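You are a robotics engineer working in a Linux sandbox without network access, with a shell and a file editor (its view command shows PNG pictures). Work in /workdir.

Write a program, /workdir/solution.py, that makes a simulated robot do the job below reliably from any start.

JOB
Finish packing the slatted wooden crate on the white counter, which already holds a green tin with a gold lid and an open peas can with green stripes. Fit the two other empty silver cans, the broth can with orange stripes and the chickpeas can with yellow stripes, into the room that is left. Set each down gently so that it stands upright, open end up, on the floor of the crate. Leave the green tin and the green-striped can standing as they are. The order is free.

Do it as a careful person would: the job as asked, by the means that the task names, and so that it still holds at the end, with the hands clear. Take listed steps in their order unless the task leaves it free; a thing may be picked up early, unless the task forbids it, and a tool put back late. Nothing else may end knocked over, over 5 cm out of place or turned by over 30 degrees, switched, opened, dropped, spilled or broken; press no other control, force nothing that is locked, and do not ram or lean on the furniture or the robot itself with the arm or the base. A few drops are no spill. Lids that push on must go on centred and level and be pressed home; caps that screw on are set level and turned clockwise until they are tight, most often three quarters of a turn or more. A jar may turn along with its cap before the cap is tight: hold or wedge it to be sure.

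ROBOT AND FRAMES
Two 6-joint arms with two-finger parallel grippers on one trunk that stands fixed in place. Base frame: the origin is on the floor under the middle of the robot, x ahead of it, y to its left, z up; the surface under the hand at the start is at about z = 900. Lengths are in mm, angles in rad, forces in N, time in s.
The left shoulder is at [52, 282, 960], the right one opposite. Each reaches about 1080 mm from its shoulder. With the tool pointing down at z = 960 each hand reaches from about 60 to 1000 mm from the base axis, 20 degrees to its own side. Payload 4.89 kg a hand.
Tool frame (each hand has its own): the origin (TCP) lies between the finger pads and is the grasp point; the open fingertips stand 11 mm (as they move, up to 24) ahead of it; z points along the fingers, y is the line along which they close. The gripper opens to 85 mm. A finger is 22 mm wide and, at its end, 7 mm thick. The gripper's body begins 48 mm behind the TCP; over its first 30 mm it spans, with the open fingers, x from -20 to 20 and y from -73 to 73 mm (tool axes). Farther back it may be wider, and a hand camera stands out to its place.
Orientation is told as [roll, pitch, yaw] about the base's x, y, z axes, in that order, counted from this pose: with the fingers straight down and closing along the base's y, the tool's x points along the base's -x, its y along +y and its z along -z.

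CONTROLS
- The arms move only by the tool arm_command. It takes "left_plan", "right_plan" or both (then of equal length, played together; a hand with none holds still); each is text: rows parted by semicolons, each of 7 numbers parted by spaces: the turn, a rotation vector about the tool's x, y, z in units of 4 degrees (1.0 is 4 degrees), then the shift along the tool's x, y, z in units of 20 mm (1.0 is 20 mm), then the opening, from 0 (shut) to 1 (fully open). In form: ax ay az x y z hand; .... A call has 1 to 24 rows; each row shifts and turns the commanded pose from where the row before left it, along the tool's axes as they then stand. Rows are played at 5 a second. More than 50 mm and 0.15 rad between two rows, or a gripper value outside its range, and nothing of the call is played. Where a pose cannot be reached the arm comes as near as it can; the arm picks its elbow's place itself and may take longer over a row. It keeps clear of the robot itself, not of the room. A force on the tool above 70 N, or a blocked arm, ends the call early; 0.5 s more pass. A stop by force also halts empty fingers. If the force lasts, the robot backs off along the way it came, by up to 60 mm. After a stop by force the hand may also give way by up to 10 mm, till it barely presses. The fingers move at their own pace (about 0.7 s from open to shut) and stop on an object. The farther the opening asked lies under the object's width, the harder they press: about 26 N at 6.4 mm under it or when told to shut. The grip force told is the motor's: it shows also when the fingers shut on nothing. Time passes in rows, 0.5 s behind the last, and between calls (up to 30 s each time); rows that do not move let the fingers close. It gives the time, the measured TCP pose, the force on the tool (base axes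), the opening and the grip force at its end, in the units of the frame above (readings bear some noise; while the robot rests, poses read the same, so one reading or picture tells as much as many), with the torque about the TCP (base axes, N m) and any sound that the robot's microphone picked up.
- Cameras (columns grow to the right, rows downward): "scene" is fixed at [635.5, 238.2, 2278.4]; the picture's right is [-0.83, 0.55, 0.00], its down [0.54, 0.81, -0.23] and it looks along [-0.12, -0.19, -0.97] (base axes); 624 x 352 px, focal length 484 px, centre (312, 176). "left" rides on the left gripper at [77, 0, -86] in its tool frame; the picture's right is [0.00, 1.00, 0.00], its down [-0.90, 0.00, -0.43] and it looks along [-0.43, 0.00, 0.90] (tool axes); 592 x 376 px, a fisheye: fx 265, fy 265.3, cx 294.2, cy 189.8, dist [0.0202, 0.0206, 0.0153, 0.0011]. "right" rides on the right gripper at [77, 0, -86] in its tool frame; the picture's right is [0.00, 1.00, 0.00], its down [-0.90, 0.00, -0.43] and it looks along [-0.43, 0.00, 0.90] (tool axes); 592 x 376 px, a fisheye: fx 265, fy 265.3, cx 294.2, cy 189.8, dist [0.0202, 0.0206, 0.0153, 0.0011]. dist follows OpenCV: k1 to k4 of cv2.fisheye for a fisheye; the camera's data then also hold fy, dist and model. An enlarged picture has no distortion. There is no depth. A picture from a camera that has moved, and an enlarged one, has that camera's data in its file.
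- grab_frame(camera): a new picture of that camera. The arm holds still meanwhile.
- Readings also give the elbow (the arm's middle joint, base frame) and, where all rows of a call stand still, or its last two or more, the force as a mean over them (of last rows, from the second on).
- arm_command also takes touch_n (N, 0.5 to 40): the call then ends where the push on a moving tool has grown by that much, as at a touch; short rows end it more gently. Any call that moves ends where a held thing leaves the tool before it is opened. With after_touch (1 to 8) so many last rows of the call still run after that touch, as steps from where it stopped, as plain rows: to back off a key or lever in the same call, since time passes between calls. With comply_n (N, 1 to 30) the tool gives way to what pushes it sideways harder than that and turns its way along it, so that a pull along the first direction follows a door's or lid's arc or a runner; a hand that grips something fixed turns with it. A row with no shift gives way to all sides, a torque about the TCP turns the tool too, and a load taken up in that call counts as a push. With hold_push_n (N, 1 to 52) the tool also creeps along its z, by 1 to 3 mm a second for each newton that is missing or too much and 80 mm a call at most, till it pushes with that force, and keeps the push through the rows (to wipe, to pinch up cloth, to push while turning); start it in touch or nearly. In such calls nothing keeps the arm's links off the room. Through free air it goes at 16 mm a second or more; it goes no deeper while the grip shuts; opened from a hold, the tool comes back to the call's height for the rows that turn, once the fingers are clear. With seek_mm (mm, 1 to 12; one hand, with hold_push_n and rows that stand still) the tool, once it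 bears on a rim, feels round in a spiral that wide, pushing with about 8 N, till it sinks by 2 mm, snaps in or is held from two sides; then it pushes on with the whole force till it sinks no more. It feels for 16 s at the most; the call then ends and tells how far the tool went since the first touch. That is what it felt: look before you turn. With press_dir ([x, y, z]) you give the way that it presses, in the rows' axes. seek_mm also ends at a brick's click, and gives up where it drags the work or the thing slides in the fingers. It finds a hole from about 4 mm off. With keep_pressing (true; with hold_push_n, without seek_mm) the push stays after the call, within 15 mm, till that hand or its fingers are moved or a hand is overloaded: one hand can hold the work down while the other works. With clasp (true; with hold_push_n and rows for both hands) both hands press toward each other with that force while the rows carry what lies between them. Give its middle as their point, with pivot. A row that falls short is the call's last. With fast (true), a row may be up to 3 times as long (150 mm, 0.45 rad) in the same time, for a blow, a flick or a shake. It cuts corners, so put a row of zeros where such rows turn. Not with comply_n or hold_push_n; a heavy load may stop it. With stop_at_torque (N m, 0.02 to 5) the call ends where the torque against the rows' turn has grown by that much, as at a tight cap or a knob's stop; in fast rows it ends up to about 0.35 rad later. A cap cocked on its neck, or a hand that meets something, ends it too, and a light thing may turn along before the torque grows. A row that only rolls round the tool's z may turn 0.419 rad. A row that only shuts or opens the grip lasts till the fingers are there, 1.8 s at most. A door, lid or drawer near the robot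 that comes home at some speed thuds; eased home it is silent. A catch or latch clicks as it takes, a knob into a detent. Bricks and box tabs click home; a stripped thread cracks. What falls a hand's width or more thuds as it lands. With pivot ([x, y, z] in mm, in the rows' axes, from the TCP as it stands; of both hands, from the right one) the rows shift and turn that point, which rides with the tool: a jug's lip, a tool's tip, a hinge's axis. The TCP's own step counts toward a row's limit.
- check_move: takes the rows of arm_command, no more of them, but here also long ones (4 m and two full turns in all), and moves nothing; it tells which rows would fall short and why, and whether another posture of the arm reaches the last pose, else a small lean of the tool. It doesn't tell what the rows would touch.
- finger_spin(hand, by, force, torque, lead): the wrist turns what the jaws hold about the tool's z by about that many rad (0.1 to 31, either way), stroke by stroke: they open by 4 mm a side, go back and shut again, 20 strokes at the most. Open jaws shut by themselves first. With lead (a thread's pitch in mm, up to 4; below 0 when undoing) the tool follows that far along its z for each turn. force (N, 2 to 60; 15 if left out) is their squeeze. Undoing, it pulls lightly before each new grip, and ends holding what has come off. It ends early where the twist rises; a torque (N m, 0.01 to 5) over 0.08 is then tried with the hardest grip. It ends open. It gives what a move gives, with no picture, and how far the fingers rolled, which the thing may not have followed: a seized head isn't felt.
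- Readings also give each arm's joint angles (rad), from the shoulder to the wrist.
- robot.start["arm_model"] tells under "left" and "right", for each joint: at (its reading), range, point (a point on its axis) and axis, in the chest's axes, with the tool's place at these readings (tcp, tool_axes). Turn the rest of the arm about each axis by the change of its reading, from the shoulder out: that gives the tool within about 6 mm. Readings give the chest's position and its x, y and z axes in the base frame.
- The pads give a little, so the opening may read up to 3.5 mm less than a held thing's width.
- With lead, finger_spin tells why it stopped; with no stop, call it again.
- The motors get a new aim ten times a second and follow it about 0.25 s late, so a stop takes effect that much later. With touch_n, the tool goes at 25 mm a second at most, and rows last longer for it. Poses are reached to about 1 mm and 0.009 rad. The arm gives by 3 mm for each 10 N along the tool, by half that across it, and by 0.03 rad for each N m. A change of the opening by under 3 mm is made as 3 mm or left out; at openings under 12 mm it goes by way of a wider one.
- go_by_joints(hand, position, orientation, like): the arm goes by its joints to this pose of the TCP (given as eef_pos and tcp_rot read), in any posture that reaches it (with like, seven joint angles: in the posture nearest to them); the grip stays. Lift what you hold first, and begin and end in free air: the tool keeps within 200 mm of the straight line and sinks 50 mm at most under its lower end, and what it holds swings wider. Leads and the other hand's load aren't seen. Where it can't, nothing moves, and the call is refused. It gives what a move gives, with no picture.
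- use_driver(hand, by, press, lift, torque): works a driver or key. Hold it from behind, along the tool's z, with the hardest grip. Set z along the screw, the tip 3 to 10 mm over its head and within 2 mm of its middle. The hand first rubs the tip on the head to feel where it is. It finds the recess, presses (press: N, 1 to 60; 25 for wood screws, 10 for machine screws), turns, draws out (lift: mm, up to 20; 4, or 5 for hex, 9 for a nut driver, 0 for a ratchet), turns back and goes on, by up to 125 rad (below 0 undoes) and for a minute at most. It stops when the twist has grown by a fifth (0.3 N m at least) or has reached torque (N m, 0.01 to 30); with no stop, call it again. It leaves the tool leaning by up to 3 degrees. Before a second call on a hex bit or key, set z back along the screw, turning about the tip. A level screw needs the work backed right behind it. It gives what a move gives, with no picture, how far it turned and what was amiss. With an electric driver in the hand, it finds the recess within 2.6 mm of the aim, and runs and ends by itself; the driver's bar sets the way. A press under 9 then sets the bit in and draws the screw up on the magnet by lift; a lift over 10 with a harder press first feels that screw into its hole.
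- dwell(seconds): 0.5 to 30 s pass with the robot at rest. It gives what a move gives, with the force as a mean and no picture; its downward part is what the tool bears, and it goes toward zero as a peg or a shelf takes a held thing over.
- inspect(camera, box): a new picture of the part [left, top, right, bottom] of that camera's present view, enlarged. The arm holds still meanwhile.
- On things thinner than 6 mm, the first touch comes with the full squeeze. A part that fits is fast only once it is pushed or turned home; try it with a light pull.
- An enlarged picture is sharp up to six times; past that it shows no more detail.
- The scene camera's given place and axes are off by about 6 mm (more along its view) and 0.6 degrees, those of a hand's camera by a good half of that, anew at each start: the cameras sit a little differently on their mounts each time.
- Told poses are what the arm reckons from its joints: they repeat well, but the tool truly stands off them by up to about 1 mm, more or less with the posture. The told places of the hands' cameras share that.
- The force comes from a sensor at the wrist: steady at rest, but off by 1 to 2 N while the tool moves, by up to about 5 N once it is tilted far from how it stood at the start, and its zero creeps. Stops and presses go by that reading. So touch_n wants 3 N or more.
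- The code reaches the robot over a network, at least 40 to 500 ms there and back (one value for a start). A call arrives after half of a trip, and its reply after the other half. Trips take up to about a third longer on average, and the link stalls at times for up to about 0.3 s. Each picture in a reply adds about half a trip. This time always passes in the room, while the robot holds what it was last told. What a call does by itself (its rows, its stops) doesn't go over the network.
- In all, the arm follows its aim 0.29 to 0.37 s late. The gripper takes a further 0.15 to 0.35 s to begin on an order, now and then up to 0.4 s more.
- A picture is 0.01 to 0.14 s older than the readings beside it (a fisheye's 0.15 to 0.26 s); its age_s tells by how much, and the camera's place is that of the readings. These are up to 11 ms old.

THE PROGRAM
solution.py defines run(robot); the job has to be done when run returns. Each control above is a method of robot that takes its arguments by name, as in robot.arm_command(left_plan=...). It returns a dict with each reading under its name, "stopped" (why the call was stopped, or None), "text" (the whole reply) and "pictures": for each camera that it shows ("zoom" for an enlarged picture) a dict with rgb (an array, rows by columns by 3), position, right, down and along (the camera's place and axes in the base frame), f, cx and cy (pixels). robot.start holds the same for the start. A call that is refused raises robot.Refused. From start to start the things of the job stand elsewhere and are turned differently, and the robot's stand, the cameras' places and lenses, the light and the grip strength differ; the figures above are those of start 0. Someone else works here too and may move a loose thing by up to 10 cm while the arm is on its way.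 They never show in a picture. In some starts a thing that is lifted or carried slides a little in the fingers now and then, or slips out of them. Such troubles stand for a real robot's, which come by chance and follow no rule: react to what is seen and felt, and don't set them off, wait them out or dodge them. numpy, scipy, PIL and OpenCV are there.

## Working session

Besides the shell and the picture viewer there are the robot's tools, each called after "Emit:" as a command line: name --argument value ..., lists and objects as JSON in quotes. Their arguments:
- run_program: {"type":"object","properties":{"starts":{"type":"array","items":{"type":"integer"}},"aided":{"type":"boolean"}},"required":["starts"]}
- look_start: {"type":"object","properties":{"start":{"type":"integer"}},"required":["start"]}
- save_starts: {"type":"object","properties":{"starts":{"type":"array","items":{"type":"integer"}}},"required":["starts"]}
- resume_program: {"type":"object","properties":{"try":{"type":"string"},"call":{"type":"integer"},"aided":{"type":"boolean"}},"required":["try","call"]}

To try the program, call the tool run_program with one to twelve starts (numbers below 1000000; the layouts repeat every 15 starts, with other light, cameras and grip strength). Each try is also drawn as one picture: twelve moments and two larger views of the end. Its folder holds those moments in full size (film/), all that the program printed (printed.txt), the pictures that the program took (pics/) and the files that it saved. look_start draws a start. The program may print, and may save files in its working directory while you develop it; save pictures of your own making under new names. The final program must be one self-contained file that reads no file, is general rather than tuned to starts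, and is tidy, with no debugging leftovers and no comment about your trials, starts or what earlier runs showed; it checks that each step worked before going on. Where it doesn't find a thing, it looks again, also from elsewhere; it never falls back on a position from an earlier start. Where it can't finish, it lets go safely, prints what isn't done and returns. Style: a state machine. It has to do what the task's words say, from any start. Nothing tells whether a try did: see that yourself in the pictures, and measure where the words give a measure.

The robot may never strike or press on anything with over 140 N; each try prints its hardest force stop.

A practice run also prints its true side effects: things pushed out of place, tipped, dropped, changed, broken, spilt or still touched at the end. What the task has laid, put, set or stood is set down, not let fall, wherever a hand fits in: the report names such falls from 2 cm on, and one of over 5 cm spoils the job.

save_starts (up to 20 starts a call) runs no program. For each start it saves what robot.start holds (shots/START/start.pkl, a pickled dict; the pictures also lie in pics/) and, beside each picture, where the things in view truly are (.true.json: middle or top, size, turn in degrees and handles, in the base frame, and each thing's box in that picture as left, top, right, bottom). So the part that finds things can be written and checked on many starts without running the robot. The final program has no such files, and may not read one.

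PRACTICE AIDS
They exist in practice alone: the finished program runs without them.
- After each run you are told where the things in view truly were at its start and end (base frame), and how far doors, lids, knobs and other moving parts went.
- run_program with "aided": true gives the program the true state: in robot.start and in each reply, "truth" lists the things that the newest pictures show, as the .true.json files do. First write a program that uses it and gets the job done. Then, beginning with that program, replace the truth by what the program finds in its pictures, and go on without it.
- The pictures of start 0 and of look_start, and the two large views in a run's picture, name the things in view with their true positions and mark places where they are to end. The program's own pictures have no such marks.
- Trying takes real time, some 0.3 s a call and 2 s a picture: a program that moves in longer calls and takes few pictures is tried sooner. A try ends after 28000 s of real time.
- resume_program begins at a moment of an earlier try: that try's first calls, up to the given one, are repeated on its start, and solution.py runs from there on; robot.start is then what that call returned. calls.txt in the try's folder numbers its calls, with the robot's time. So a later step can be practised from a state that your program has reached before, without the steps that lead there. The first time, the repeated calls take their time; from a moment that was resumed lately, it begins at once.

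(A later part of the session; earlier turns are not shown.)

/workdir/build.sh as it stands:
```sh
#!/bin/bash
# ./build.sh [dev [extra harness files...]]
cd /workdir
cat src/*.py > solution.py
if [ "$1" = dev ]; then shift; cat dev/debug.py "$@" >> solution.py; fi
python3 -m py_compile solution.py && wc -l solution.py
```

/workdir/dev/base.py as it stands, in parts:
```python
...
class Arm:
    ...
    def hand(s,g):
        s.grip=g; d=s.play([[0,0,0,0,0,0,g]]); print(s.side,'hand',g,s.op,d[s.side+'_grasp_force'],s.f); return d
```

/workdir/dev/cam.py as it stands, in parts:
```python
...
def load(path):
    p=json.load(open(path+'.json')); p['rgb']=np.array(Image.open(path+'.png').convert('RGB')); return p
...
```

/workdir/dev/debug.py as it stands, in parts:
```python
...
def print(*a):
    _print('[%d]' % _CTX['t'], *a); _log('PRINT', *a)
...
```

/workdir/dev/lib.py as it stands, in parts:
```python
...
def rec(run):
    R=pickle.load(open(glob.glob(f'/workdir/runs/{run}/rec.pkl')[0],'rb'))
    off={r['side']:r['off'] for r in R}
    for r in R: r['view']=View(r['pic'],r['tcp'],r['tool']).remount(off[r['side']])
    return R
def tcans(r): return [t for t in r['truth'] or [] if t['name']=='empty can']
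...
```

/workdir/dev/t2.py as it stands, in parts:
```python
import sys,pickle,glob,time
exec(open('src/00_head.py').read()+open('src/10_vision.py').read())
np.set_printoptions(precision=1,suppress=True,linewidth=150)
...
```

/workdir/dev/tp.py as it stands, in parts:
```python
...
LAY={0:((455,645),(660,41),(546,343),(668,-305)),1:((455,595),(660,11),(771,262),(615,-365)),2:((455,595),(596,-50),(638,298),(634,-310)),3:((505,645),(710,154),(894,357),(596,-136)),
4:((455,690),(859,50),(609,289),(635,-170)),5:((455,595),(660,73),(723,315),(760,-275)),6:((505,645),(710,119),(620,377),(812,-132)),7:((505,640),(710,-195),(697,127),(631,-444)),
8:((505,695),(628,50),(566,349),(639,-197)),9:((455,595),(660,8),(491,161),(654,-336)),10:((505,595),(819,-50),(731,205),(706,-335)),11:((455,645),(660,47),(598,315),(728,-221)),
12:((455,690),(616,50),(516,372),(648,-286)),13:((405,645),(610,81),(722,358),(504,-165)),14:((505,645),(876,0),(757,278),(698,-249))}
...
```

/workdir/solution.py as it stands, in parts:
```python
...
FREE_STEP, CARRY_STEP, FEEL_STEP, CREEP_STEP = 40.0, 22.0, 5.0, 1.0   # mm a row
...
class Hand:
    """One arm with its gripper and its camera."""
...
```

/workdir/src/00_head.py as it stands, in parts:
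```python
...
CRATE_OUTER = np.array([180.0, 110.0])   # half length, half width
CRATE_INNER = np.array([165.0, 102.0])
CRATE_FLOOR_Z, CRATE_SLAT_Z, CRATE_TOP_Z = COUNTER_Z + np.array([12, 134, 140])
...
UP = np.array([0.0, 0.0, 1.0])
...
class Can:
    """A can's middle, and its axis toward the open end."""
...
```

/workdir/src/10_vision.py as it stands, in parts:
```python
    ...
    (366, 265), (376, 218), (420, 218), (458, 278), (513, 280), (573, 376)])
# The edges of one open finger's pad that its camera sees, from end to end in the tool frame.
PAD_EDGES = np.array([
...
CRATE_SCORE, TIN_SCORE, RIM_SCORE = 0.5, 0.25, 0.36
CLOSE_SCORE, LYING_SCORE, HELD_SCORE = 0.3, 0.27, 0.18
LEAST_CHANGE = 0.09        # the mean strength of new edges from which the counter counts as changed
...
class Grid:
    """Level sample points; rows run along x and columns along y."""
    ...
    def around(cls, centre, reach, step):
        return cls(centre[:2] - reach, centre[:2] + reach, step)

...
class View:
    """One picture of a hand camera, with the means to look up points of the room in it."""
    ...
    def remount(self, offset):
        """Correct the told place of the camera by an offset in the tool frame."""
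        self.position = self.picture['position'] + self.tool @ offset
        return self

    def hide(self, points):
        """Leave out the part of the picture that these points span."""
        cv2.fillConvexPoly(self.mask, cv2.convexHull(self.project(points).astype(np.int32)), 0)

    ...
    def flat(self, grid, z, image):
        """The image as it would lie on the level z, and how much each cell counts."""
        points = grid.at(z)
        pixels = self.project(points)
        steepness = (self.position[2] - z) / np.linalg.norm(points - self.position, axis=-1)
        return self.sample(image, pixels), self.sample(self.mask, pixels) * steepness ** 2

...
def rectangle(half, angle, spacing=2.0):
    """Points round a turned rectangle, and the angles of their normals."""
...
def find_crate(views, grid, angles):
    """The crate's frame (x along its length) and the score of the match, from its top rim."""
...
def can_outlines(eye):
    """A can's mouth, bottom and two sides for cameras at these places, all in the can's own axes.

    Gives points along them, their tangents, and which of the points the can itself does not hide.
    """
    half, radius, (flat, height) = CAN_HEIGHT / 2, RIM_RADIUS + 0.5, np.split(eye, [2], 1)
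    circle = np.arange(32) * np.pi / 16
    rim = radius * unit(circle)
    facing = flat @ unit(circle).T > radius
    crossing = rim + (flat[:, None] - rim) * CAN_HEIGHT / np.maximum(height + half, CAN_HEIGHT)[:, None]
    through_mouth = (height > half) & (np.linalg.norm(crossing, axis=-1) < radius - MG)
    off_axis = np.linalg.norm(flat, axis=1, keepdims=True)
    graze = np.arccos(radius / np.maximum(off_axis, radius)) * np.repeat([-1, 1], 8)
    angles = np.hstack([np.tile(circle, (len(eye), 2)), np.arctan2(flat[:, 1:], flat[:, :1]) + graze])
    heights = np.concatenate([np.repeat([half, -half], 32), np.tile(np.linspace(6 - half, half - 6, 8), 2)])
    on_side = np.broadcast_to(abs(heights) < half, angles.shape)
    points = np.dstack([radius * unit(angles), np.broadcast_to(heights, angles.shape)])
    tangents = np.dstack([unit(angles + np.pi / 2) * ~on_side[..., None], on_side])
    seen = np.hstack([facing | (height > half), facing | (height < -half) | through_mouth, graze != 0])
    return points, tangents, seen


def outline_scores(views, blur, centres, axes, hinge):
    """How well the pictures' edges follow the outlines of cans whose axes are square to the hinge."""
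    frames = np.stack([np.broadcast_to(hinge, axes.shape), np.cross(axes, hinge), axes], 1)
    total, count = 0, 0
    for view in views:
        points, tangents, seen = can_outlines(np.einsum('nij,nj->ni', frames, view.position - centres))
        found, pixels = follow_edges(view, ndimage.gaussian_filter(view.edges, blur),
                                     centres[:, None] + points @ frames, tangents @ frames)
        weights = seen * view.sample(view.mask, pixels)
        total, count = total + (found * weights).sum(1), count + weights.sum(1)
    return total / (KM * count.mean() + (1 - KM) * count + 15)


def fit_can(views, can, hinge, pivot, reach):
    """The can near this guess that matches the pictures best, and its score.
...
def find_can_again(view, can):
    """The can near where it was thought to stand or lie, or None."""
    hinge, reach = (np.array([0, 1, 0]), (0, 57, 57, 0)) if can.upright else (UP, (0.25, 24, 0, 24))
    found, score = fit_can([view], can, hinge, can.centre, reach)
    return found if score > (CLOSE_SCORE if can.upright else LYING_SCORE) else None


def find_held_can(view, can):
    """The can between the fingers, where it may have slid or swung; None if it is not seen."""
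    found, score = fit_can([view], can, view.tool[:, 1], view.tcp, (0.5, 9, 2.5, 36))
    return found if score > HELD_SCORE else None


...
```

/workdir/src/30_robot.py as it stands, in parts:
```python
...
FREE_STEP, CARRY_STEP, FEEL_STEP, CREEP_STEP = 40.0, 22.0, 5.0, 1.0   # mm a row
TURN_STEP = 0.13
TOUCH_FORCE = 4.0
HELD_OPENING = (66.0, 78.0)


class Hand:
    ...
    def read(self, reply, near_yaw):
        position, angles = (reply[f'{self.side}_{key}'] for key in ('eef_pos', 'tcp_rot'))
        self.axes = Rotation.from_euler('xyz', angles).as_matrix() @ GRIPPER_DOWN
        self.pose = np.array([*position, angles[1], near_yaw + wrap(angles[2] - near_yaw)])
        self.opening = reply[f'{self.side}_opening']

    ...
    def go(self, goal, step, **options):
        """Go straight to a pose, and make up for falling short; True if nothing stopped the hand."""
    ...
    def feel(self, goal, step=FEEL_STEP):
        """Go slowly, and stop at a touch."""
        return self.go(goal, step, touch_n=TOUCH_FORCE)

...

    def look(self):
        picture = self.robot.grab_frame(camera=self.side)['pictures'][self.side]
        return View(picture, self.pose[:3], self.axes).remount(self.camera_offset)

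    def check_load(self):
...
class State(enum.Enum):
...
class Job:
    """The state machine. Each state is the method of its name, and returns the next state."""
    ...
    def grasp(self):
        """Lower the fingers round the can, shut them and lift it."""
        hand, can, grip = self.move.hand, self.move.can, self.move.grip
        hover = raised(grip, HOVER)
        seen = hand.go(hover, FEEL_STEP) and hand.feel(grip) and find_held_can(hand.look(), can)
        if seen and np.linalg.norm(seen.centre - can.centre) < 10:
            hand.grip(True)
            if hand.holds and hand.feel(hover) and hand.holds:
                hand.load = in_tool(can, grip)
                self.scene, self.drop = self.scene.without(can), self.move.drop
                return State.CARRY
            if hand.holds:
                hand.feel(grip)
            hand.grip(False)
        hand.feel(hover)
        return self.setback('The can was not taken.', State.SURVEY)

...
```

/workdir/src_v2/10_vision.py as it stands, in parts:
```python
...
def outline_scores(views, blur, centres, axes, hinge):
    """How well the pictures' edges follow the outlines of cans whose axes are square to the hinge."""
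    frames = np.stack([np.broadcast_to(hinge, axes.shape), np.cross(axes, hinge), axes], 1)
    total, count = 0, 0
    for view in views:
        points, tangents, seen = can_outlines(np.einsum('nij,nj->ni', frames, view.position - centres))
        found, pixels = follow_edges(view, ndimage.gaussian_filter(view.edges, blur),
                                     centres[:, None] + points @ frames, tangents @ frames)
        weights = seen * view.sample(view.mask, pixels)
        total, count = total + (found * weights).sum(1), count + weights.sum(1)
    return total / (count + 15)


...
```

```bash
cd /workdir; python3 - <<'E'
def sub(p, *pairs):
    s=open(p).read()
    for a,b in pairs:
        assert s.count(a)==1,(p,a)
        s=s.replace(a,b)
    open(p,'w').write(s)
sub('src/10_vision.py',('(KM * count.mean() + (1 - KM) * count + 15)','(count + 15)'),('radius - MG)','radius - 3)'),
('''# The edges of one open''','''# The part of it where a can between the fingers is seen in front of them.
GRIP_WINDOW = np.array([(130, 278), (168, 218), (420, 218), (458, 278), (423, 300), (383, 350),
                        (205, 350), (165, 300)])
# The edges of one open'''),
('''    def hide(self, points):''','''    def at_grip(self):
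        """Take in the part of the picture that a can between the fingers fills."""
        cv2.fillPoly(self.mask, [GRIP_WINDOW.astype(np.int32)], 1)
        return self

    def hide(self, points):'''),
('0.3, 0.27, 0.18','0.3, 0.27, 0.27'),
('''    found, score = fit_can([view], can, view.tool[:, 1], view.tcp,''','''    found, score = fit_can([view.at_grip()], can, view.tool[:, 1], view.tcp,'''))
sub('src/30_robot.py',('''        seen = hand.go(hover, FEEL_STEP) and hand.feel(grip) and find_held_can(hand.look(), can)
''','''        down = hand.go(hover, FEEL_STEP) and hand.feel(grip)
        seen = down and find_can_again(hand.look().at_grip(), can)
'''))
E
cat > dev/tg.py <<'E'
# the look at the grip: constrained fit against the truth
exec(open('/workdir/dev/lib.py').read())
H=[r for r in pickle.load(open('/workdir/dev/held.pkl','rb')) if r['state']=='grasp']
o=[]
for r in H:
    row=[]
    for k in (0,1):
        v=View(r['pic'],r['tcp'],r['tool']).remount(r['off'])
        if k: v.at_grip()
        g=Can(r['c']+(1.3,-1.1,0)); f,s=fit_can([v],g,np.array([0,1.,0]),g.centre,(0,57,57,0)); row+=[np.linalg.norm(f.centre-r['c']),s]
    o.append(row)
np.set_printoptions(precision=2); print(len(o)); print(np.percentile(o,[0,5,50,95,100],axis=0))
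# lying cans
for d in sorted(glob.glob('/workdir/runs/015*/rec.pkl')):
    run=d.split('/')[3]; R=rec(run)
    for i,r in enumerate(R):
        if r['state'] not in('grasp','carry','set_down') or not tcans(r): continue
        v=r['view']; t=min(tcans(r),key=lambda t:np.linalg.norm(t['centre']-v.tcp)); c=np.array(t['centre'])
        if abs(v.tool[2,0])<.1 and t['tilt']<45: continue
        if t['tilt']>45:
            d=v.tcp-c; d[2]=0; g=Can(c,d/np.linalg.norm(d))
        else: g=Can(c)
        if r['state']=='grasp' and t['tilt']>45: f,s=fit_can([v.at_grip()],g,UP,g.centre,(0.25,24,0,24))
        else: f,s=fit_can([v.at_grip()],g,v.tool[:,1],v.tcp,(0.5,9,2.5,36))
        print(run[-2:],i,r['state'],t['tilt'],'%.0f'%np.degrees(f.tilt),np.round(f.centre-c),'%.2f'%s)
E
python3 dev/tg.py
```

```text
102
[[0.4  0.24 0.4  0.31]
 [0.41 0.27 0.41 0.39]
 [1.18 0.36 1.12 0.45]
 [2.26 0.5  2.1  0.54]
 [4.48 0.53 4.8  0.57]]
76 26 grasp 0 0 [ 0.  1. -1.] 0.44
76 27 carry 0 0 [-0.  1. -1.] 0.52
76 28 carry 1 1 [ 1. -0. -1.] 0.47
76 29 set_down 1 0 [-0.  1. -1.] 0.50
76 30 set_down 1 0 [-0.  1. -1.] 0.47
76 42 grasp 90 90 [ 1. -0.  0.] 0.50
76 43 carry 90 92 [ 1.  1. -1.] 0.53
76 44 carry 1 2 [-1. -1. -2.] 0.45
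76 45 set_down 1 0 [ 0. -0. -1.] 0.40
76 46 set_down 1 1 [ 0.  0. -2.] 0.36
81 26 grasp 0 0 [-0. -1. -1.] 0.49
81 27 carry 0 0 [-0. -1.  0.] 0.48
81 28 carry 0 0 [-1. -1. -0.] 0.53
81 29 set_down 0 0 [-2.  0. -1.] 0.49
81 30 set_down 0 0 [-0. -1. -1.] 0.39
82 38 grasp 91 90 [-3. -1.  0.] 0.41
82 39 carry 91 91 [ 0. -1. -2.] 0.54
82 40 carry 1 0 [-0. -1. -1.] 0.51
82 41 set_down 1 0 [ 0. -1. -2.] 0.51
82 42 set_down 0 0 [-0. -1. -1.] 0.50
96 34 grasp 0 1 [-0.  2. -0.] 0.53
96 35 carry 0 0 [-0.  2. -0.] 0.50
96 36 carry 1 0 [-1.  1. -1.] 0.50
96 37 set_down 0 0 [-1.  2. -1.] 0.52
96 38 set_down 0 0 [-1.  1. -1.] 0.50
98 115 grasp 0 0 [0. 0. 0.] 0.00
99 29 carry 0 0 [ 1. -0. -2.] 0.46
99 30 set_down 2 1 [-1. -1. -0.] 0.45
99 31 set_down 2 1 [-0. -1. -0.] 0.46
99 43 grasp 90 90 [-1.  0.  0.] 0.46
99 44 carry 90 90 [-0. -0. -1.] 0.46
99 45 carry 1 1 [ 0.  1. -2.] 0.52
99 46 set_down 1 1 [ 0.  1. -2.] 0.51
99 47 set_down 1 1 [ 0.  1. -2.] 0.53
```

```bash
cd /workdir; sed -i 's/^//' /dev/null; python3 - <<'E'
def sub(p, *pairs):
    s=open(p).read()
    for a,b in pairs:
        assert s.count(a)==1,(p,a)
        s=s.replace(a,b)
    open(p,'w').write(s)
sub('src/30_robot.py',('''        down = hand.go(hover, FEEL_STEP) and hand.feel(grip)
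        seen = down and find_can_again(hand.look().at_grip(), can)
        if seen and np.linalg.norm(seen.centre - can.centre) < 10:
''','''        down = hand.go(hover, FEEL_STEP) and hand.feel(grip)
        seen = find_can_again(hand.look().at_grip(), can) or can
        if down and np.linalg.norm(seen.centre - can.centre) < 10:
'''))
E
cat > dev/tv.py <<'E'
# crate error by choice of views
exec(open('/workdir/dev/lib.py').read())
exec(open('/workdir/dev/tp.py').read().split('def scene_of')[0].split("LAY=")[1].join(['LAY=','']))
import re
rows=[]
for d in sorted(sum((glob.glob(f'/workdir/runs/{a}*/rec.pkl') for a in sys.argv[1:]),[])):
    run=d.split('/')[3]; k=int(run.split('start')[1]); c=np.array(LAY[k%15][1],float)
    R=pickle.load(open(d,'rb')); st=min(r['step'] for r in R if r['state']=='survey')
    V=[View(r['pic'],r['tcp'],r['tool']).remount(r['off']) for r in R if r['step']==st]
    V.sort(key=lambda v:np.linalg.norm(v.position[:2]-c))
    def fit(V):
        f,s=find_crate(V,Grid.around(c+.3,235,1.5),np.pi/2+np.radians(np.arange(-1,1.1,.5))); return np.round(f.origin-c,1),round(s,2)
    a,b=fit(V),fit(V[:2]); rows.append((k%15 in(4,10,14),np.abs(a[0]).max(),np.abs(b[0]).max(),a[1],b[1]))
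    if max(rows[-1][1:3])>3: print(run,k%15,'all',*a,'near',*b,'each',[fit([v])[0].tolist() for v in V[:4]])
o=np.array(rows); np.set_printoptions(precision=2)
for f in(0,1): print(f,(o[:,0]==f).sum(),'\n',np.percentile(o[o[:,0]==f,1:],[0,50,90,100],axis=0))
E
python3 dev/tv.py 011 012 016 > /tmp/a.txt & python3 dev/tv.py 010 013 014 015 > /tmp/b.txt; wait; cat /tmp/a.txt /tmp/b.txt
```

```text
011_start61 1 all [-0.7 -0.7] 0.86 near [ 0.8 -3.7] 0.97 each [[-0.7, -3.7], [0.8, -0.7], [-3.7, -0.7], [0.8, 0.8]]
011_start62 2 all [-5.2 -2.2] 0.83 near [-5.2 -0.7] 0.86 each [[-5.2, -3.7], [5.3, -0.7], [-0.7, -2.2], [-0.7, 0.8]]
012_start68 8 all [-0.7 -3.7] 0.76 near [-0.7  0.8] 0.78 each [[-0.7, -0.7], [2.3, 0.8], [-2.2, -3.7], [0.8, 5.3]]
012_start69 9 all [ 2.3 -0.7] 0.91 near [ 3.8 -0.7] 0.99 each [[-0.7, -0.7], [3.8, -0.7], [2.3, -2.2], [6.8, -0.7]]
012_start72 12 all [ 2.3 -2.2] 0.87 near [3.8 0.8] 0.96 each [[-0.7, 0.8], [3.8, 0.8], [-5.2, -3.7], [2.3, -0.7]]
012_start74 14 all [-3.7  0.8] 0.84 near [-0.7  0.8] 0.81 each [[-0.7, -0.7], [-0.7, 2.3], [-5.2, 3.8], [-2.2, 5.3]]
016_start100 10 all [-5.2 -2.2] 0.82 near [-2.2 -2.2] 0.89 each [[0.8, -3.7], [-9.7, -0.7], [2.3, 3.8], [-8.2, -2.2]]
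016_start109 4 all [ 5.3 -5.2] 0.69 near [ 6.8 -0.7] 0.66 each [[11.3, -8.2], [0.8, -2.2], [6.8, -5.2], [0.8, -5.2]]
0 22 
 [[0.7  0.7  0.76 0.78]
 [0.8  0.8  0.89 0.97]
 [2.3  3.79 0.92 1.02]
 [5.2  5.2  0.93 1.02]]
1 10 
 [[0.7  0.7  0.69 0.66]
 [2.25 2.2  0.81 0.81]
 [5.21 2.75 0.85 0.88]
 [5.3  6.8  0.87 0.89]]
010_start47 2 all [-3.7  0.8] 0.83 near [-3.7  0.8] 0.86 each [[-2.2, 0.8], [3.8, 2.3], [3.8, 0.8], [2.3, 0.8]]
013_start77 2 all [-3.7 -0.7] 0.85 near [-5.2 -0.7] 0.86 each [[-3.7, 0.8], [-5.2, -3.7], [-0.7, -0.7], [-0.7, 0.8]]
013_start78 3 all [ 0.8 -2.2] 0.83 near [-0.7 -5.2] 0.92 each [[-0.7, 0.8], [0.8, -5.2], [0.8, -2.2], [0.8, -5.2]]
014_start91 1 all [ 3.8 -2.2] 0.88 near [ 3.8 -2.2] 1.01 each [[3.8, -2.2], [3.8, -3.7], [2.3, -2.2], [3.8, 2.3]]
014_start92 2 all [-0.7 -2.2] 0.92 near [ 5.3 -0.7] 0.93 each [[5.3, 2.3], [5.3, -3.7], [0.8, -2.2], [-2.2, -0.7]]
015_start97 7 all [-0.7 -6.7] 0.83 near [ 0.8 -2.2] 0.87 each [[0.8, -2.2], [-8.2, -2.2], [-0.7, -6.7], [-5.2, -6.7]]
0 32 
 [[0.7  0.7  0.81 0.86]
 [2.2  2.2  0.88 0.97]
 [3.56 3.79 0.92 1.05]
 [6.7  5.3  0.94 1.06]]
1 4 
 [[0.8  0.8  0.78 0.77]
 [0.8  1.5  0.8  0.79]
 [1.78 2.2  0.85 0.82]
 [2.2  2.2  0.86 0.83]]sed: couldn't edit /dev/null: not a regular file
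```

```bash
cd /workdir; cat > dev/tv2.py <<'E'
exec(open('/workdir/dev/lib.py').read())
exec(open('/workdir/dev/tp.py').read().split('def scene_of')[0].split("LAY=")[1].join(['LAY=','']))
ims=[]
for a in sys.argv[1:]:
    run,i=a.split(':'); k=int(run.split('start')[1]); c=np.array(LAY[k%15][1],float)
    R=rec(run); st=min(r['step'] for r in R if r['state']=='survey')
    rs=sorted([r for r in R if r['step']==st],key=lambda r:np.linalg.norm(r['view'].position[:2]-c)); r=rs[int(i)]; v=r['view']
    g=Grid(c-(135,205),c+(135,205),.6); im=v.flat(g,CRATE_SLAT_Z,v.rgb)[0].clip(0,255).astype(np.uint8)
    for half in(CRATE_OUTER,CRATE_INNER):
        for p in c+rectangle(half,np.pi/2,12)[0]:
            u=(p-g.low)/.6; cv2.circle(im,(int(round(u[1])),int(round(u[0]))),1,(0,0,255),-1)
    im=im[::-1,::-1].copy(); cv2.putText(im,a+' '+r['side'],(5,15),0,.5,(255,0,0)); ims.append(im); print(a,r['off'],v.position)
Image.fromarray(np.vstack([np.hstack(ims[i:i+2]) for i in range(0,len(ims),2)])).save('t.png')
E
python3 dev/tv2.py 011_start62:0 011_start62:1 016_start109:0 015_start97:1
```

```text
011_start62:0 [-2.1 -0.9  3. ] [ 522.6 -123.7 1270.8]
011_start62:1 [2.1 1.8 0. ] [ 518.    21.2 1276.1]
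016_start109:0 [-0.6  1.2  0.6] [ 662.4  117.8 1228.2]
015_start97:1 [-1.2 -1.5  0.9] [ 556.8 -133.1 1246.5]
```

View /workdir/t.png

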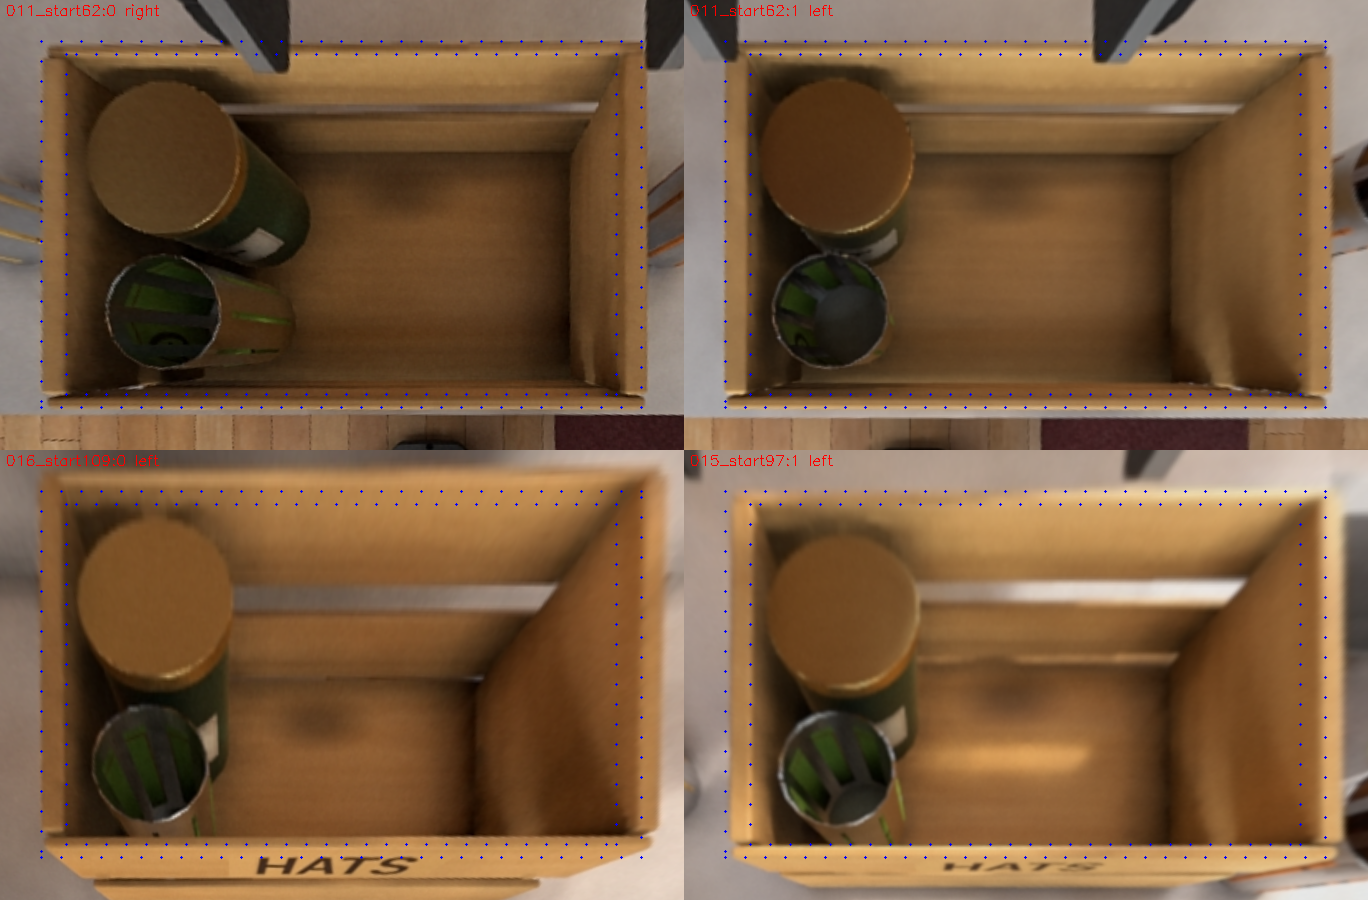

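```bash
cd /workdir; cat > dev/cal.py <<'E'
exec(open('/workdir/dev/lib.py').read())
from scipy import optimize
def rays(v,px,fs=1.0):
    p=v.picture; K=np.array([[p['f']*fs,0,p['cx']],[0,p['fy']*fs,p['cy']],[0,0,1]])
    xy=(px-[p['cx'],p['cy']])/[p['f']*fs,p['fy']*fs]; r=np.linalg.norm(xy,axis=1)+1e-9
    a=np.linspace(0,1.4,300); ang=np.interp(r,a*np.polyval([*p['dist'][::-1],1],a**2),a)
    return np.column_stack([xy/r[:,None]*np.sin(ang)[:,None],np.cos(ang)])
def matches(V):
    sift=cv2.SIFT_create(1500,contrastThreshold=0.015); F=[]
    for v in V:
        g=cv2.cvtColor(v.picture['rgb'],cv2.COLOR_RGB2GRAY); m=cv2.erode(v.mask.astype(np.uint8),np.ones((7,7)))
        k,d=sift.detectAndCompute(g,m); F.append((np.array([q.pt for q in k]),d))
    M=[]
    for i,j in itertools.combinations(range(len(V)),2):
        if np.linalg.norm(V[i].position-V[j].position)<40: continue
        mm=[(a.queryIdx,a.trainIdx) for a,b in cv2.BFMatcher().knnMatch(F[i][1],F[j][1],2) if a.distance<.7*b.distance]
        if mm: a,b=np.array(mm).T; M.append((i,j,F[i][0][a],F[j][0][b]))
    return M
def resid(x,V,M):
    Rm=Rotation.from_rotvec(np.radians(x[:3])).as_matrix(); out=[]
    t=x[3:6] if len(x)>3 else 0; fs=1+x[6]/100 if len(x)>6 else 1
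    for i,j,a,b in M:
        P=[V[k].position+V[k].tool@(t+np.zeros(3)) for k in(i,j)]
        d=[rays(V[k],q,fs)@Rm.T@V[k].axes for k,q in((i,a),(j,b))]
        base=P[1]-P[0]; base/=np.linalg.norm(base); n=[np.cross(base,q) for q in d]
        out.append(265*(n[0]*d[1]).sum(1)/np.sqrt((n[0]**2).sum(1)+(n[1]**2).sum(1)))
    return np.concatenate(out)
if __name__=='__main__':
  np.set_printoptions(precision=2)
  for run in sys.argv[1:]:
    R=rec(run)
    for side in('left','right'):
        for name,V in(('first',[r['view'] for r in R if r['side']==side and r['step']<=2]),('all',[r['view'] for r in R if r['side']==side and not r['shut']][:16])):
            t=time.time(); M=matches(V); s=''
            for n in(3,4,7):
                f=(lambda x:resid(np.r_[x[:3],0,0,0,x[3]],V,M)) if n==4 else (lambda x:resid(x,V,M))
                x=optimize.least_squares(f,np.zeros(n),loss='cauchy',f_scale=.5).x; s+=' %s %.2f'%(x,np.median(abs(f(x))))
            print(run[-3:],side,name,len(resid(np.zeros(3),V,M)),'%.2f'%np.median(abs(resid(np.zeros(3),V,M))),s)
E
python3 dev/cal.py 016_start109 015_start97 011_start62
```

```text
109 left first 352 0.79  [-0.37 -0.56  0.17] 0.67 [-0.5  -0.7   0.16  0.5 ] 0.68 [-0.41 -0.63  0.2  -0.68 75.42 -0.14  0.2 ] 0.67
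109 left all 2502 1.12  [ 0.   -0.42  0.02] 1.06 [ 0.21 -0.25 -0.01 -0.77] 1.06 [  0.35  -0.56   0.08   3.79 -12.34 -12.84   0.22] 1.02
109 right first 421 1.85  [-2.14 -0.49 -1.31] 1.41 [-2.87 -0.43 -1.65  1.45] 1.37 [ -4.11  -0.73  -1.81 -11.33 189.33  22.22   2.07] 1.34
109 right all 3339 1.51  [-0.56  0.3  -0.06] 1.43 [-0.55  0.3  -0.06 -0.01] 1.43 [-0.48  0.25  0.   -2.47 54.7   6.03 -0.73] 1.43
t97 left first 395 1.27  [-0.89  0.81  1.27] 0.99 [-1.37  0.67  1.45  1.24] 1.01 [  -1.11    0.96    1.16  -24.29 -724.12   23.22    0.29] 0.94
t97 left all 3088 1.01  [-1.08  0.7   0.71] 0.90 [-1.05  0.69  0.7  -0.09] 0.91 [ -1.22   0.82   0.65 -35.86 -56.01 -18.33  -0.35] 0.84
t97 right first 294 1.04  [-0.83  0.55 -0.08] 0.87 [-0.3   0.54  0.14 -1.09] 0.83 [  0.16  -0.14  -0.01  12.1  879.56  -9.56   0.48] 0.84
t97 right all 1862 6.07  [-0.19  0.62  0.03] 6.31 [-0.31  0.44  0.04 -0.55] 6.36 [-0.25  0.46  0.09  5.15  2.12  5.76 -0.91] 6.35
t62 left first 383 0.43  [-0.4  -0.3   0.01] 0.41 [-0.39 -0.3   0.   -0.04] 0.41 [-0.36 -0.4  -0.01  5.75  9.11  1.18  0.04] 0.42
t62 left all 1616 1.31  [-0.6  -0.37 -0.09] 1.17 [-0.62 -0.38 -0.07  0.25] 1.19 [-0.61 -0.28 -0.06 -0.32 -2.13 -4.19  0.45] 1.17
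t62 right first 273 1.06  [0.1  0.28 0.32] 0.96 [-0.07  0.09  0.46 -0.84] 1.05 [  -0.72    0.16    0.49    4.8  -142.1    -9.28   -0.48] 1.02
t62 right all 1259 4.14  [-0.23  0.51  0.38] 4.12 [-0.25  0.35  0.45 -0.59] 4.04 [-0.35  0.31  0.55  2.9   7.45 -4.11 -0.36] 3.81
```

```bash
cd /workdir; cat > dev/lag.py <<'E'

def run(robot):
    hands=[Hand(robot,'left'),Hand(robot,'right')]
    for h in hands: h.go(h.park,FREE_STEP)
    h=hands[0]
    for pose in ([560,380,1300,-.25,0],[760,120,1190,-.5,0],[560,120,1300,-.15,0],h.park):
        h.go(np.array(pose,float),FREE_STEP); P=[]
        for k in range(3):
            d=robot.grab_frame(camera='left'); P.append((d['t'],d['pictures']['left'])); 
            if k==1: robot.dwell(seconds=2)
        g=[np.float32(p['rgb'].mean(-1))[20:210,120:470] for _,p in P]
        print([(t,p.get('age_s')) for t,p in P],[np.round(cv2.phaseCorrelate(a,g[2])[0],2).tolist() for a in g[:2]],np.round(np.array(P[0][1]['position'])-P[2][1]['position'],1))
    print(list(robot.arm_command(left_plan='0 0 0 0 0 0 1')['pictures']))
E
cat src/*.py dev/lag.py > solution.py
```

```text
(no output)
```

Emit:
run_program --starts '[109,97,62]' --aided true

```text
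start 109: the program crashed; ended at 6 s after 4 calls; force stops 0; side effects: none; picture: runs/017_start109/film.png
truly, at the start (base frame, mm): empty can middle [635.0, -170.0, 955.0], turned -57.0 degrees; crate top [859.0, 50.0, 912.0], turned -90.0 degrees; empty can middle [609.0, 289.0, 955.0], turned 169.0 degrees; empty can middle [809.0, 170.0, 967.0], turned -90.0 degrees; tea tin middle [904.0, 165.0, 969.0], turned -90.0 degrees; tin lid middle [904.0, 165.0, 1024.0], turned -90.0 degrees; slatted crate middle [859.0, 50.0, 970.0], turned -90.0 degrees
truly, at the end (base frame, mm): empty can middle [635.0, -170.0, 955.0], turned -57.0 degrees; crate top [859.0, 50.0, 912.0], turned -90.0 degrees; empty can middle [609.0, 289.0, 955.0], turned 169.0 degrees; empty can middle [809.0, 170.0, 967.0], turned -90.0 degrees; tea tin middle [904.0, 165.0, 969.0], turned -90.0 degrees
Traceback (most recent call last):
  File "solution.py", line 1307, in run
    d=robot.grab_frame(camera='left'); P.append((d['t'],d['pictures']['left']));
                                                 ~^^^^^
KeyError: 't'

start 97: the program crashed; ended at 7 s after 4 calls; force stops 0; side effects: none; picture: runs/017_start97/film.png
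truly, at the start (base frame, mm): empty can middle [631.0, -444.0, 955.0], turned -46.0 degrees; crate top [710.0, -195.0, 912.0], turned -90.0 degrees; empty can middle [697.0, 127.0, 955.0], turned -10.0 degrees; empty can middle [660.0, -75.0, 967.0], turned -90.0 degrees; tea tin middle [755.0, -80.0, 969.0], turned -90.0 degrees; slatted crate middle [710.0, -195.0, 970.0], turned -90.0 degrees; tin lid middle [755.0, -80.0, 1024.0], turned -90.0 degrees
truly, at the end (base frame, mm): empty can middle [631.0, -444.0, 955.0], turned -46.0 degrees; crate top [710.0, -195.0, 912.0], turned -90.0 degrees; empty can middle [697.0, 127.0, 955.0], turned -10.0 degrees; empty can middle [660.0, -75.0, 967.0], turned -90.0 degrees; tea tin middle [755.0, -80.0, 969.0], turned -90.0 degrees
Traceback (most recent call last):
  File "solution.py", line 1307, in run
    d=robot.grab_frame(camera='left'); P.append((d['t'],d['pictures']['left']));
                                                 ~^^^^^
KeyError: 't'

start 62: the program crashed; ended at 7 s after 4 calls; force stops 0; side effects: none; picture: runs/017_start62/film.png
truly, at the start (base frame, mm): empty can middle [634.0, -310.0, 955.0], turned -40.0 degrees; crate top [596.0, -50.0, 912.0], turned -90.0 degrees; empty can middle [638.0, 298.0, 955.0], turned 105.0 degrees; empty can middle [546.0, 70.0, 967.0], turned -90.0 degrees; tea tin middle [641.0, 65.0, 969.0], turned -90.0 degrees; slatted crate middle [596.0, -50.0, 970.0], turned -90.0 degrees; tin lid middle [641.0, 65.0, 1024.0], turned -90.0 degrees; cutlery top drawer middle [674.0, -235.0, 754.0], slid to 0.0 (shut 0.0, open 400.0)
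truly, at the end (base frame, mm): empty can middle [634.0, -310.0, 955.0], turned -40.0 degrees; crate top [596.0, -50.0, 912.0], turned -90.0 degrees; empty can middle [638.0, 298.0, 955.0], turned 105.0 degrees; empty can middle [546.0, 70.0, 967.0], turned -90.0 degrees; tea tin middle [641.0, 65.0, 969.0], turned -90.0 degrees; tin lid middle [641.0, 65.0, 1024.0], turned -90.0 degrees
truly, parts that move: cutlery top drawer slides from 0 (shut) to 400 (open) mm: 0 at the start, 0 to 0 on the way, 0 at the end
Traceback (most recent call last):
  File "solution.py", line 1307, in run
    d=robot.grab_frame(camera='left'); P.append((d['t'],d['pictures']['left']));
                                                 ~^^^^^
KeyError: 't'
```

```bash
cd /workdir; sed -i "s/d\['t'\]/d.get('t')/" dev/lag.py; cat src/*.py dev/lag.py > solution.py
```

```text
(no output)
```

Emit:
run_program --starts '[109,97,62]' --aided true

```text
start 109: the program ran to its end; ended at 27 s after 23 calls; force stops 0; side effects: none; picture: runs/018_start109/film.png
truly, at the start (base frame, mm): empty can middle [635.0, -170.0, 955.0], turned -57.0 degrees; crate top [859.0, 50.0, 912.0], turned -90.0 degrees; empty can middle [609.0, 289.0, 955.0], turned 169.0 degrees; empty can middle [809.0, 170.0, 967.0], turned -90.0 degrees; tea tin middle [904.0, 165.0, 969.0], turned -90.0 degrees; tin lid middle [904.0, 165.0, 1024.0], turned -90.0 degrees; slatted crate middle [859.0, 50.0, 970.0], turned -90.0 degrees
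truly, at the end (base frame, mm): empty can middle [635.0, -170.0, 955.0], turned -57.0 degrees; crate top [859.0, 50.0, 912.0], turned -90.0 degrees; empty can middle [609.0, 289.0, 955.0], turned 169.0 degrees; empty can middle [809.0, 170.0, 967.0], turned -90.0 degrees; tea tin middle [904.0, 165.0, 969.0], turned -90.0 degrees
[(None, 0.233), (None, 0.246), (None, 0.238)] [[-0.05, 0.05], [0.01, 0.02]] [0.  0.1 0. ]
[(None, 0.257), (None, 0.26), (None, 0.252)] [[1.29, -1.57], [0.8, -0.39]] [ 0.5 -0.8  0. ]
[(None, 0.245), (None, 0.258), (None, 0.25)] [[0.01, 0.08], [0.02, 0.06]] [ 0.  -0.1  0. ]
[(None, 0.249), (None, 0.253), (None, 0.245)] [[-1.66, 0.78], [-1.11, 0.62]] [-0.5  0.5 -0.2]
[]

start 97: the program ran to its end; ended at 27 s after 23 calls; force stops 0; side effects: none; picture: runs/018_start97/film.png
truly, at the start (base frame, mm): empty can middle [631.0, -444.0, 955.0], turned -46.0 degrees; crate top [710.0, -195.0, 912.0], turned -90.0 degrees; empty can middle [697.0, 127.0, 955.0], turned -10.0 degrees; empty can middle [660.0, -75.0, 967.0], turned -90.0 degrees; tea tin middle [755.0, -80.0, 969.0], turned -90.0 degrees; slatted crate middle [710.0, -195.0, 970.0], turned -90.0 degrees; tin lid middle [755.0, -80.0, 1024.0], turned -90.0 degrees
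truly, at the end (base frame, mm): empty can middle [631.0, -444.0, 955.0], turned -46.0 degrees; crate top [710.0, -195.0, 912.0], turned -90.0 degrees; empty can middle [697.0, 127.0, 955.0], turned -10.0 degrees; empty can middle [660.0, -75.0, 967.0], turned -90.0 degrees; tea tin middle [755.0, -80.0, 969.0], turned -90.0 degrees
[(None, 0.241), (None, 0.241), (None, 0.252)] [[-0.32, -0.65], [-0.1, -0.25]] [ 0.1 -0.2  0.1]
[(None, 0.247), (None, 0.237), (None, 0.238)] [[-0.73, -0.81], [-0.85, -0.73]] [0.2 0.1 0.1]
[(None, 0.233), (None, 0.233), (None, 0.248)] [[0.1, 1.45], [0.09, 1.03]] [-0.5  0.  -0.2]
[(None, 0.232), (None, 0.232), (None, 0.247)] [[-1.1, 0.76], [-0.86, 0.53]] [-0.1  0.1 -0.1]
[]

start 62: the program ran to its end; ended at 33 s after 23 calls; force stops 0; side effects: none; picture: runs/018_start62/film.png
truly, at the start (base frame, mm): empty can middle [634.0, -310.0, 955.0], turned -40.0 degrees; crate top [596.0, -50.0, 912.0], turned -90.0 degrees; empty can middle [638.0, 298.0, 955.0], turned 105.0 degrees; empty can middle [546.0, 70.0, 967.0], turned -90.0 degrees; tea tin middle [641.0, 65.0, 969.0], turned -90.0 degrees; slatted crate middle [596.0, -50.0, 970.0], turned -90.0 degrees; tin lid middle [641.0, 65.0, 1024.0], turned -90.0 degrees; cutlery top drawer middle [674.0, -235.0, 754.0], slid to 0.0 (shut 0.0, open 400.0)
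truly, at the end (base frame, mm): empty can middle [634.0, -310.0, 955.0], turned -40.0 degrees; crate top [596.0, -50.0, 912.0], turned -90.0 degrees; empty can middle [638.0, 298.0, 955.0], turned 105.0 degrees; empty can middle [546.0, 70.0, 967.0], turned -90.0 degrees; tea tin middle [641.0, 65.0, 969.0], turned -90.0 degrees
truly, parts that move: cutlery top drawer slides from 0 (shut) to 400 (open) mm: 0 at the start, 0 to 0 on the way, 0 at the end; grinder switch turns from -28 (shut) to 28 (open) degrees: -28 at the start, -28 to -28 on the way, -28 at the end
[(None, 0.175), (None, 0.19), (None, 0.194)] [[-0.08, 0.05], [-0.01, 0.01]] [0.  0.1 0. ]
[(None, 0.185), (None, 0.191), (None, 0.175)] [[-0.03, -0.03], [-0.04, -0.0]] [ 0.  -0.2  0.1]
[(None, 0.192), (None, 0.178), (None, 0.179)] [[-0.01, -0.0], [0.01, 0.0]] [-0.1  0.   0.1]
[(None, 0.179), (None, 0.195), (None, 0.195)] [[-0.37, 0.19], [-0.01, -0.03]] [-0.3  0.1  0. ]
[]
```

```bash
cd /workdir; python3 - <<'E'
def sub(p, *pairs):
    s=open(p).read()
    for a,b in pairs:
        assert s.count(a)==1,(p,a)
        s=s.replace(a,b)
    open(p,'w').write(s)
sub('src/30_robot.py',('''    def look(self):
''','''    def look(self):
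        """A picture from this hand's camera, once the arm has come to rest."""
        self.read(self.robot.dwell(seconds=SETTLING_TIME), self.pose[4])
'''),('''TOUCH_FORCE = 4.0
''','''TOUCH_FORCE = 4.0
SETTLING_TIME = 0.6
'''))
E
cat > dev/stop.py <<'E'

Job.plan = lambda self: State.DONE
E
./build.sh dev dev/stop.py
```

```text
1357 solution.py
```

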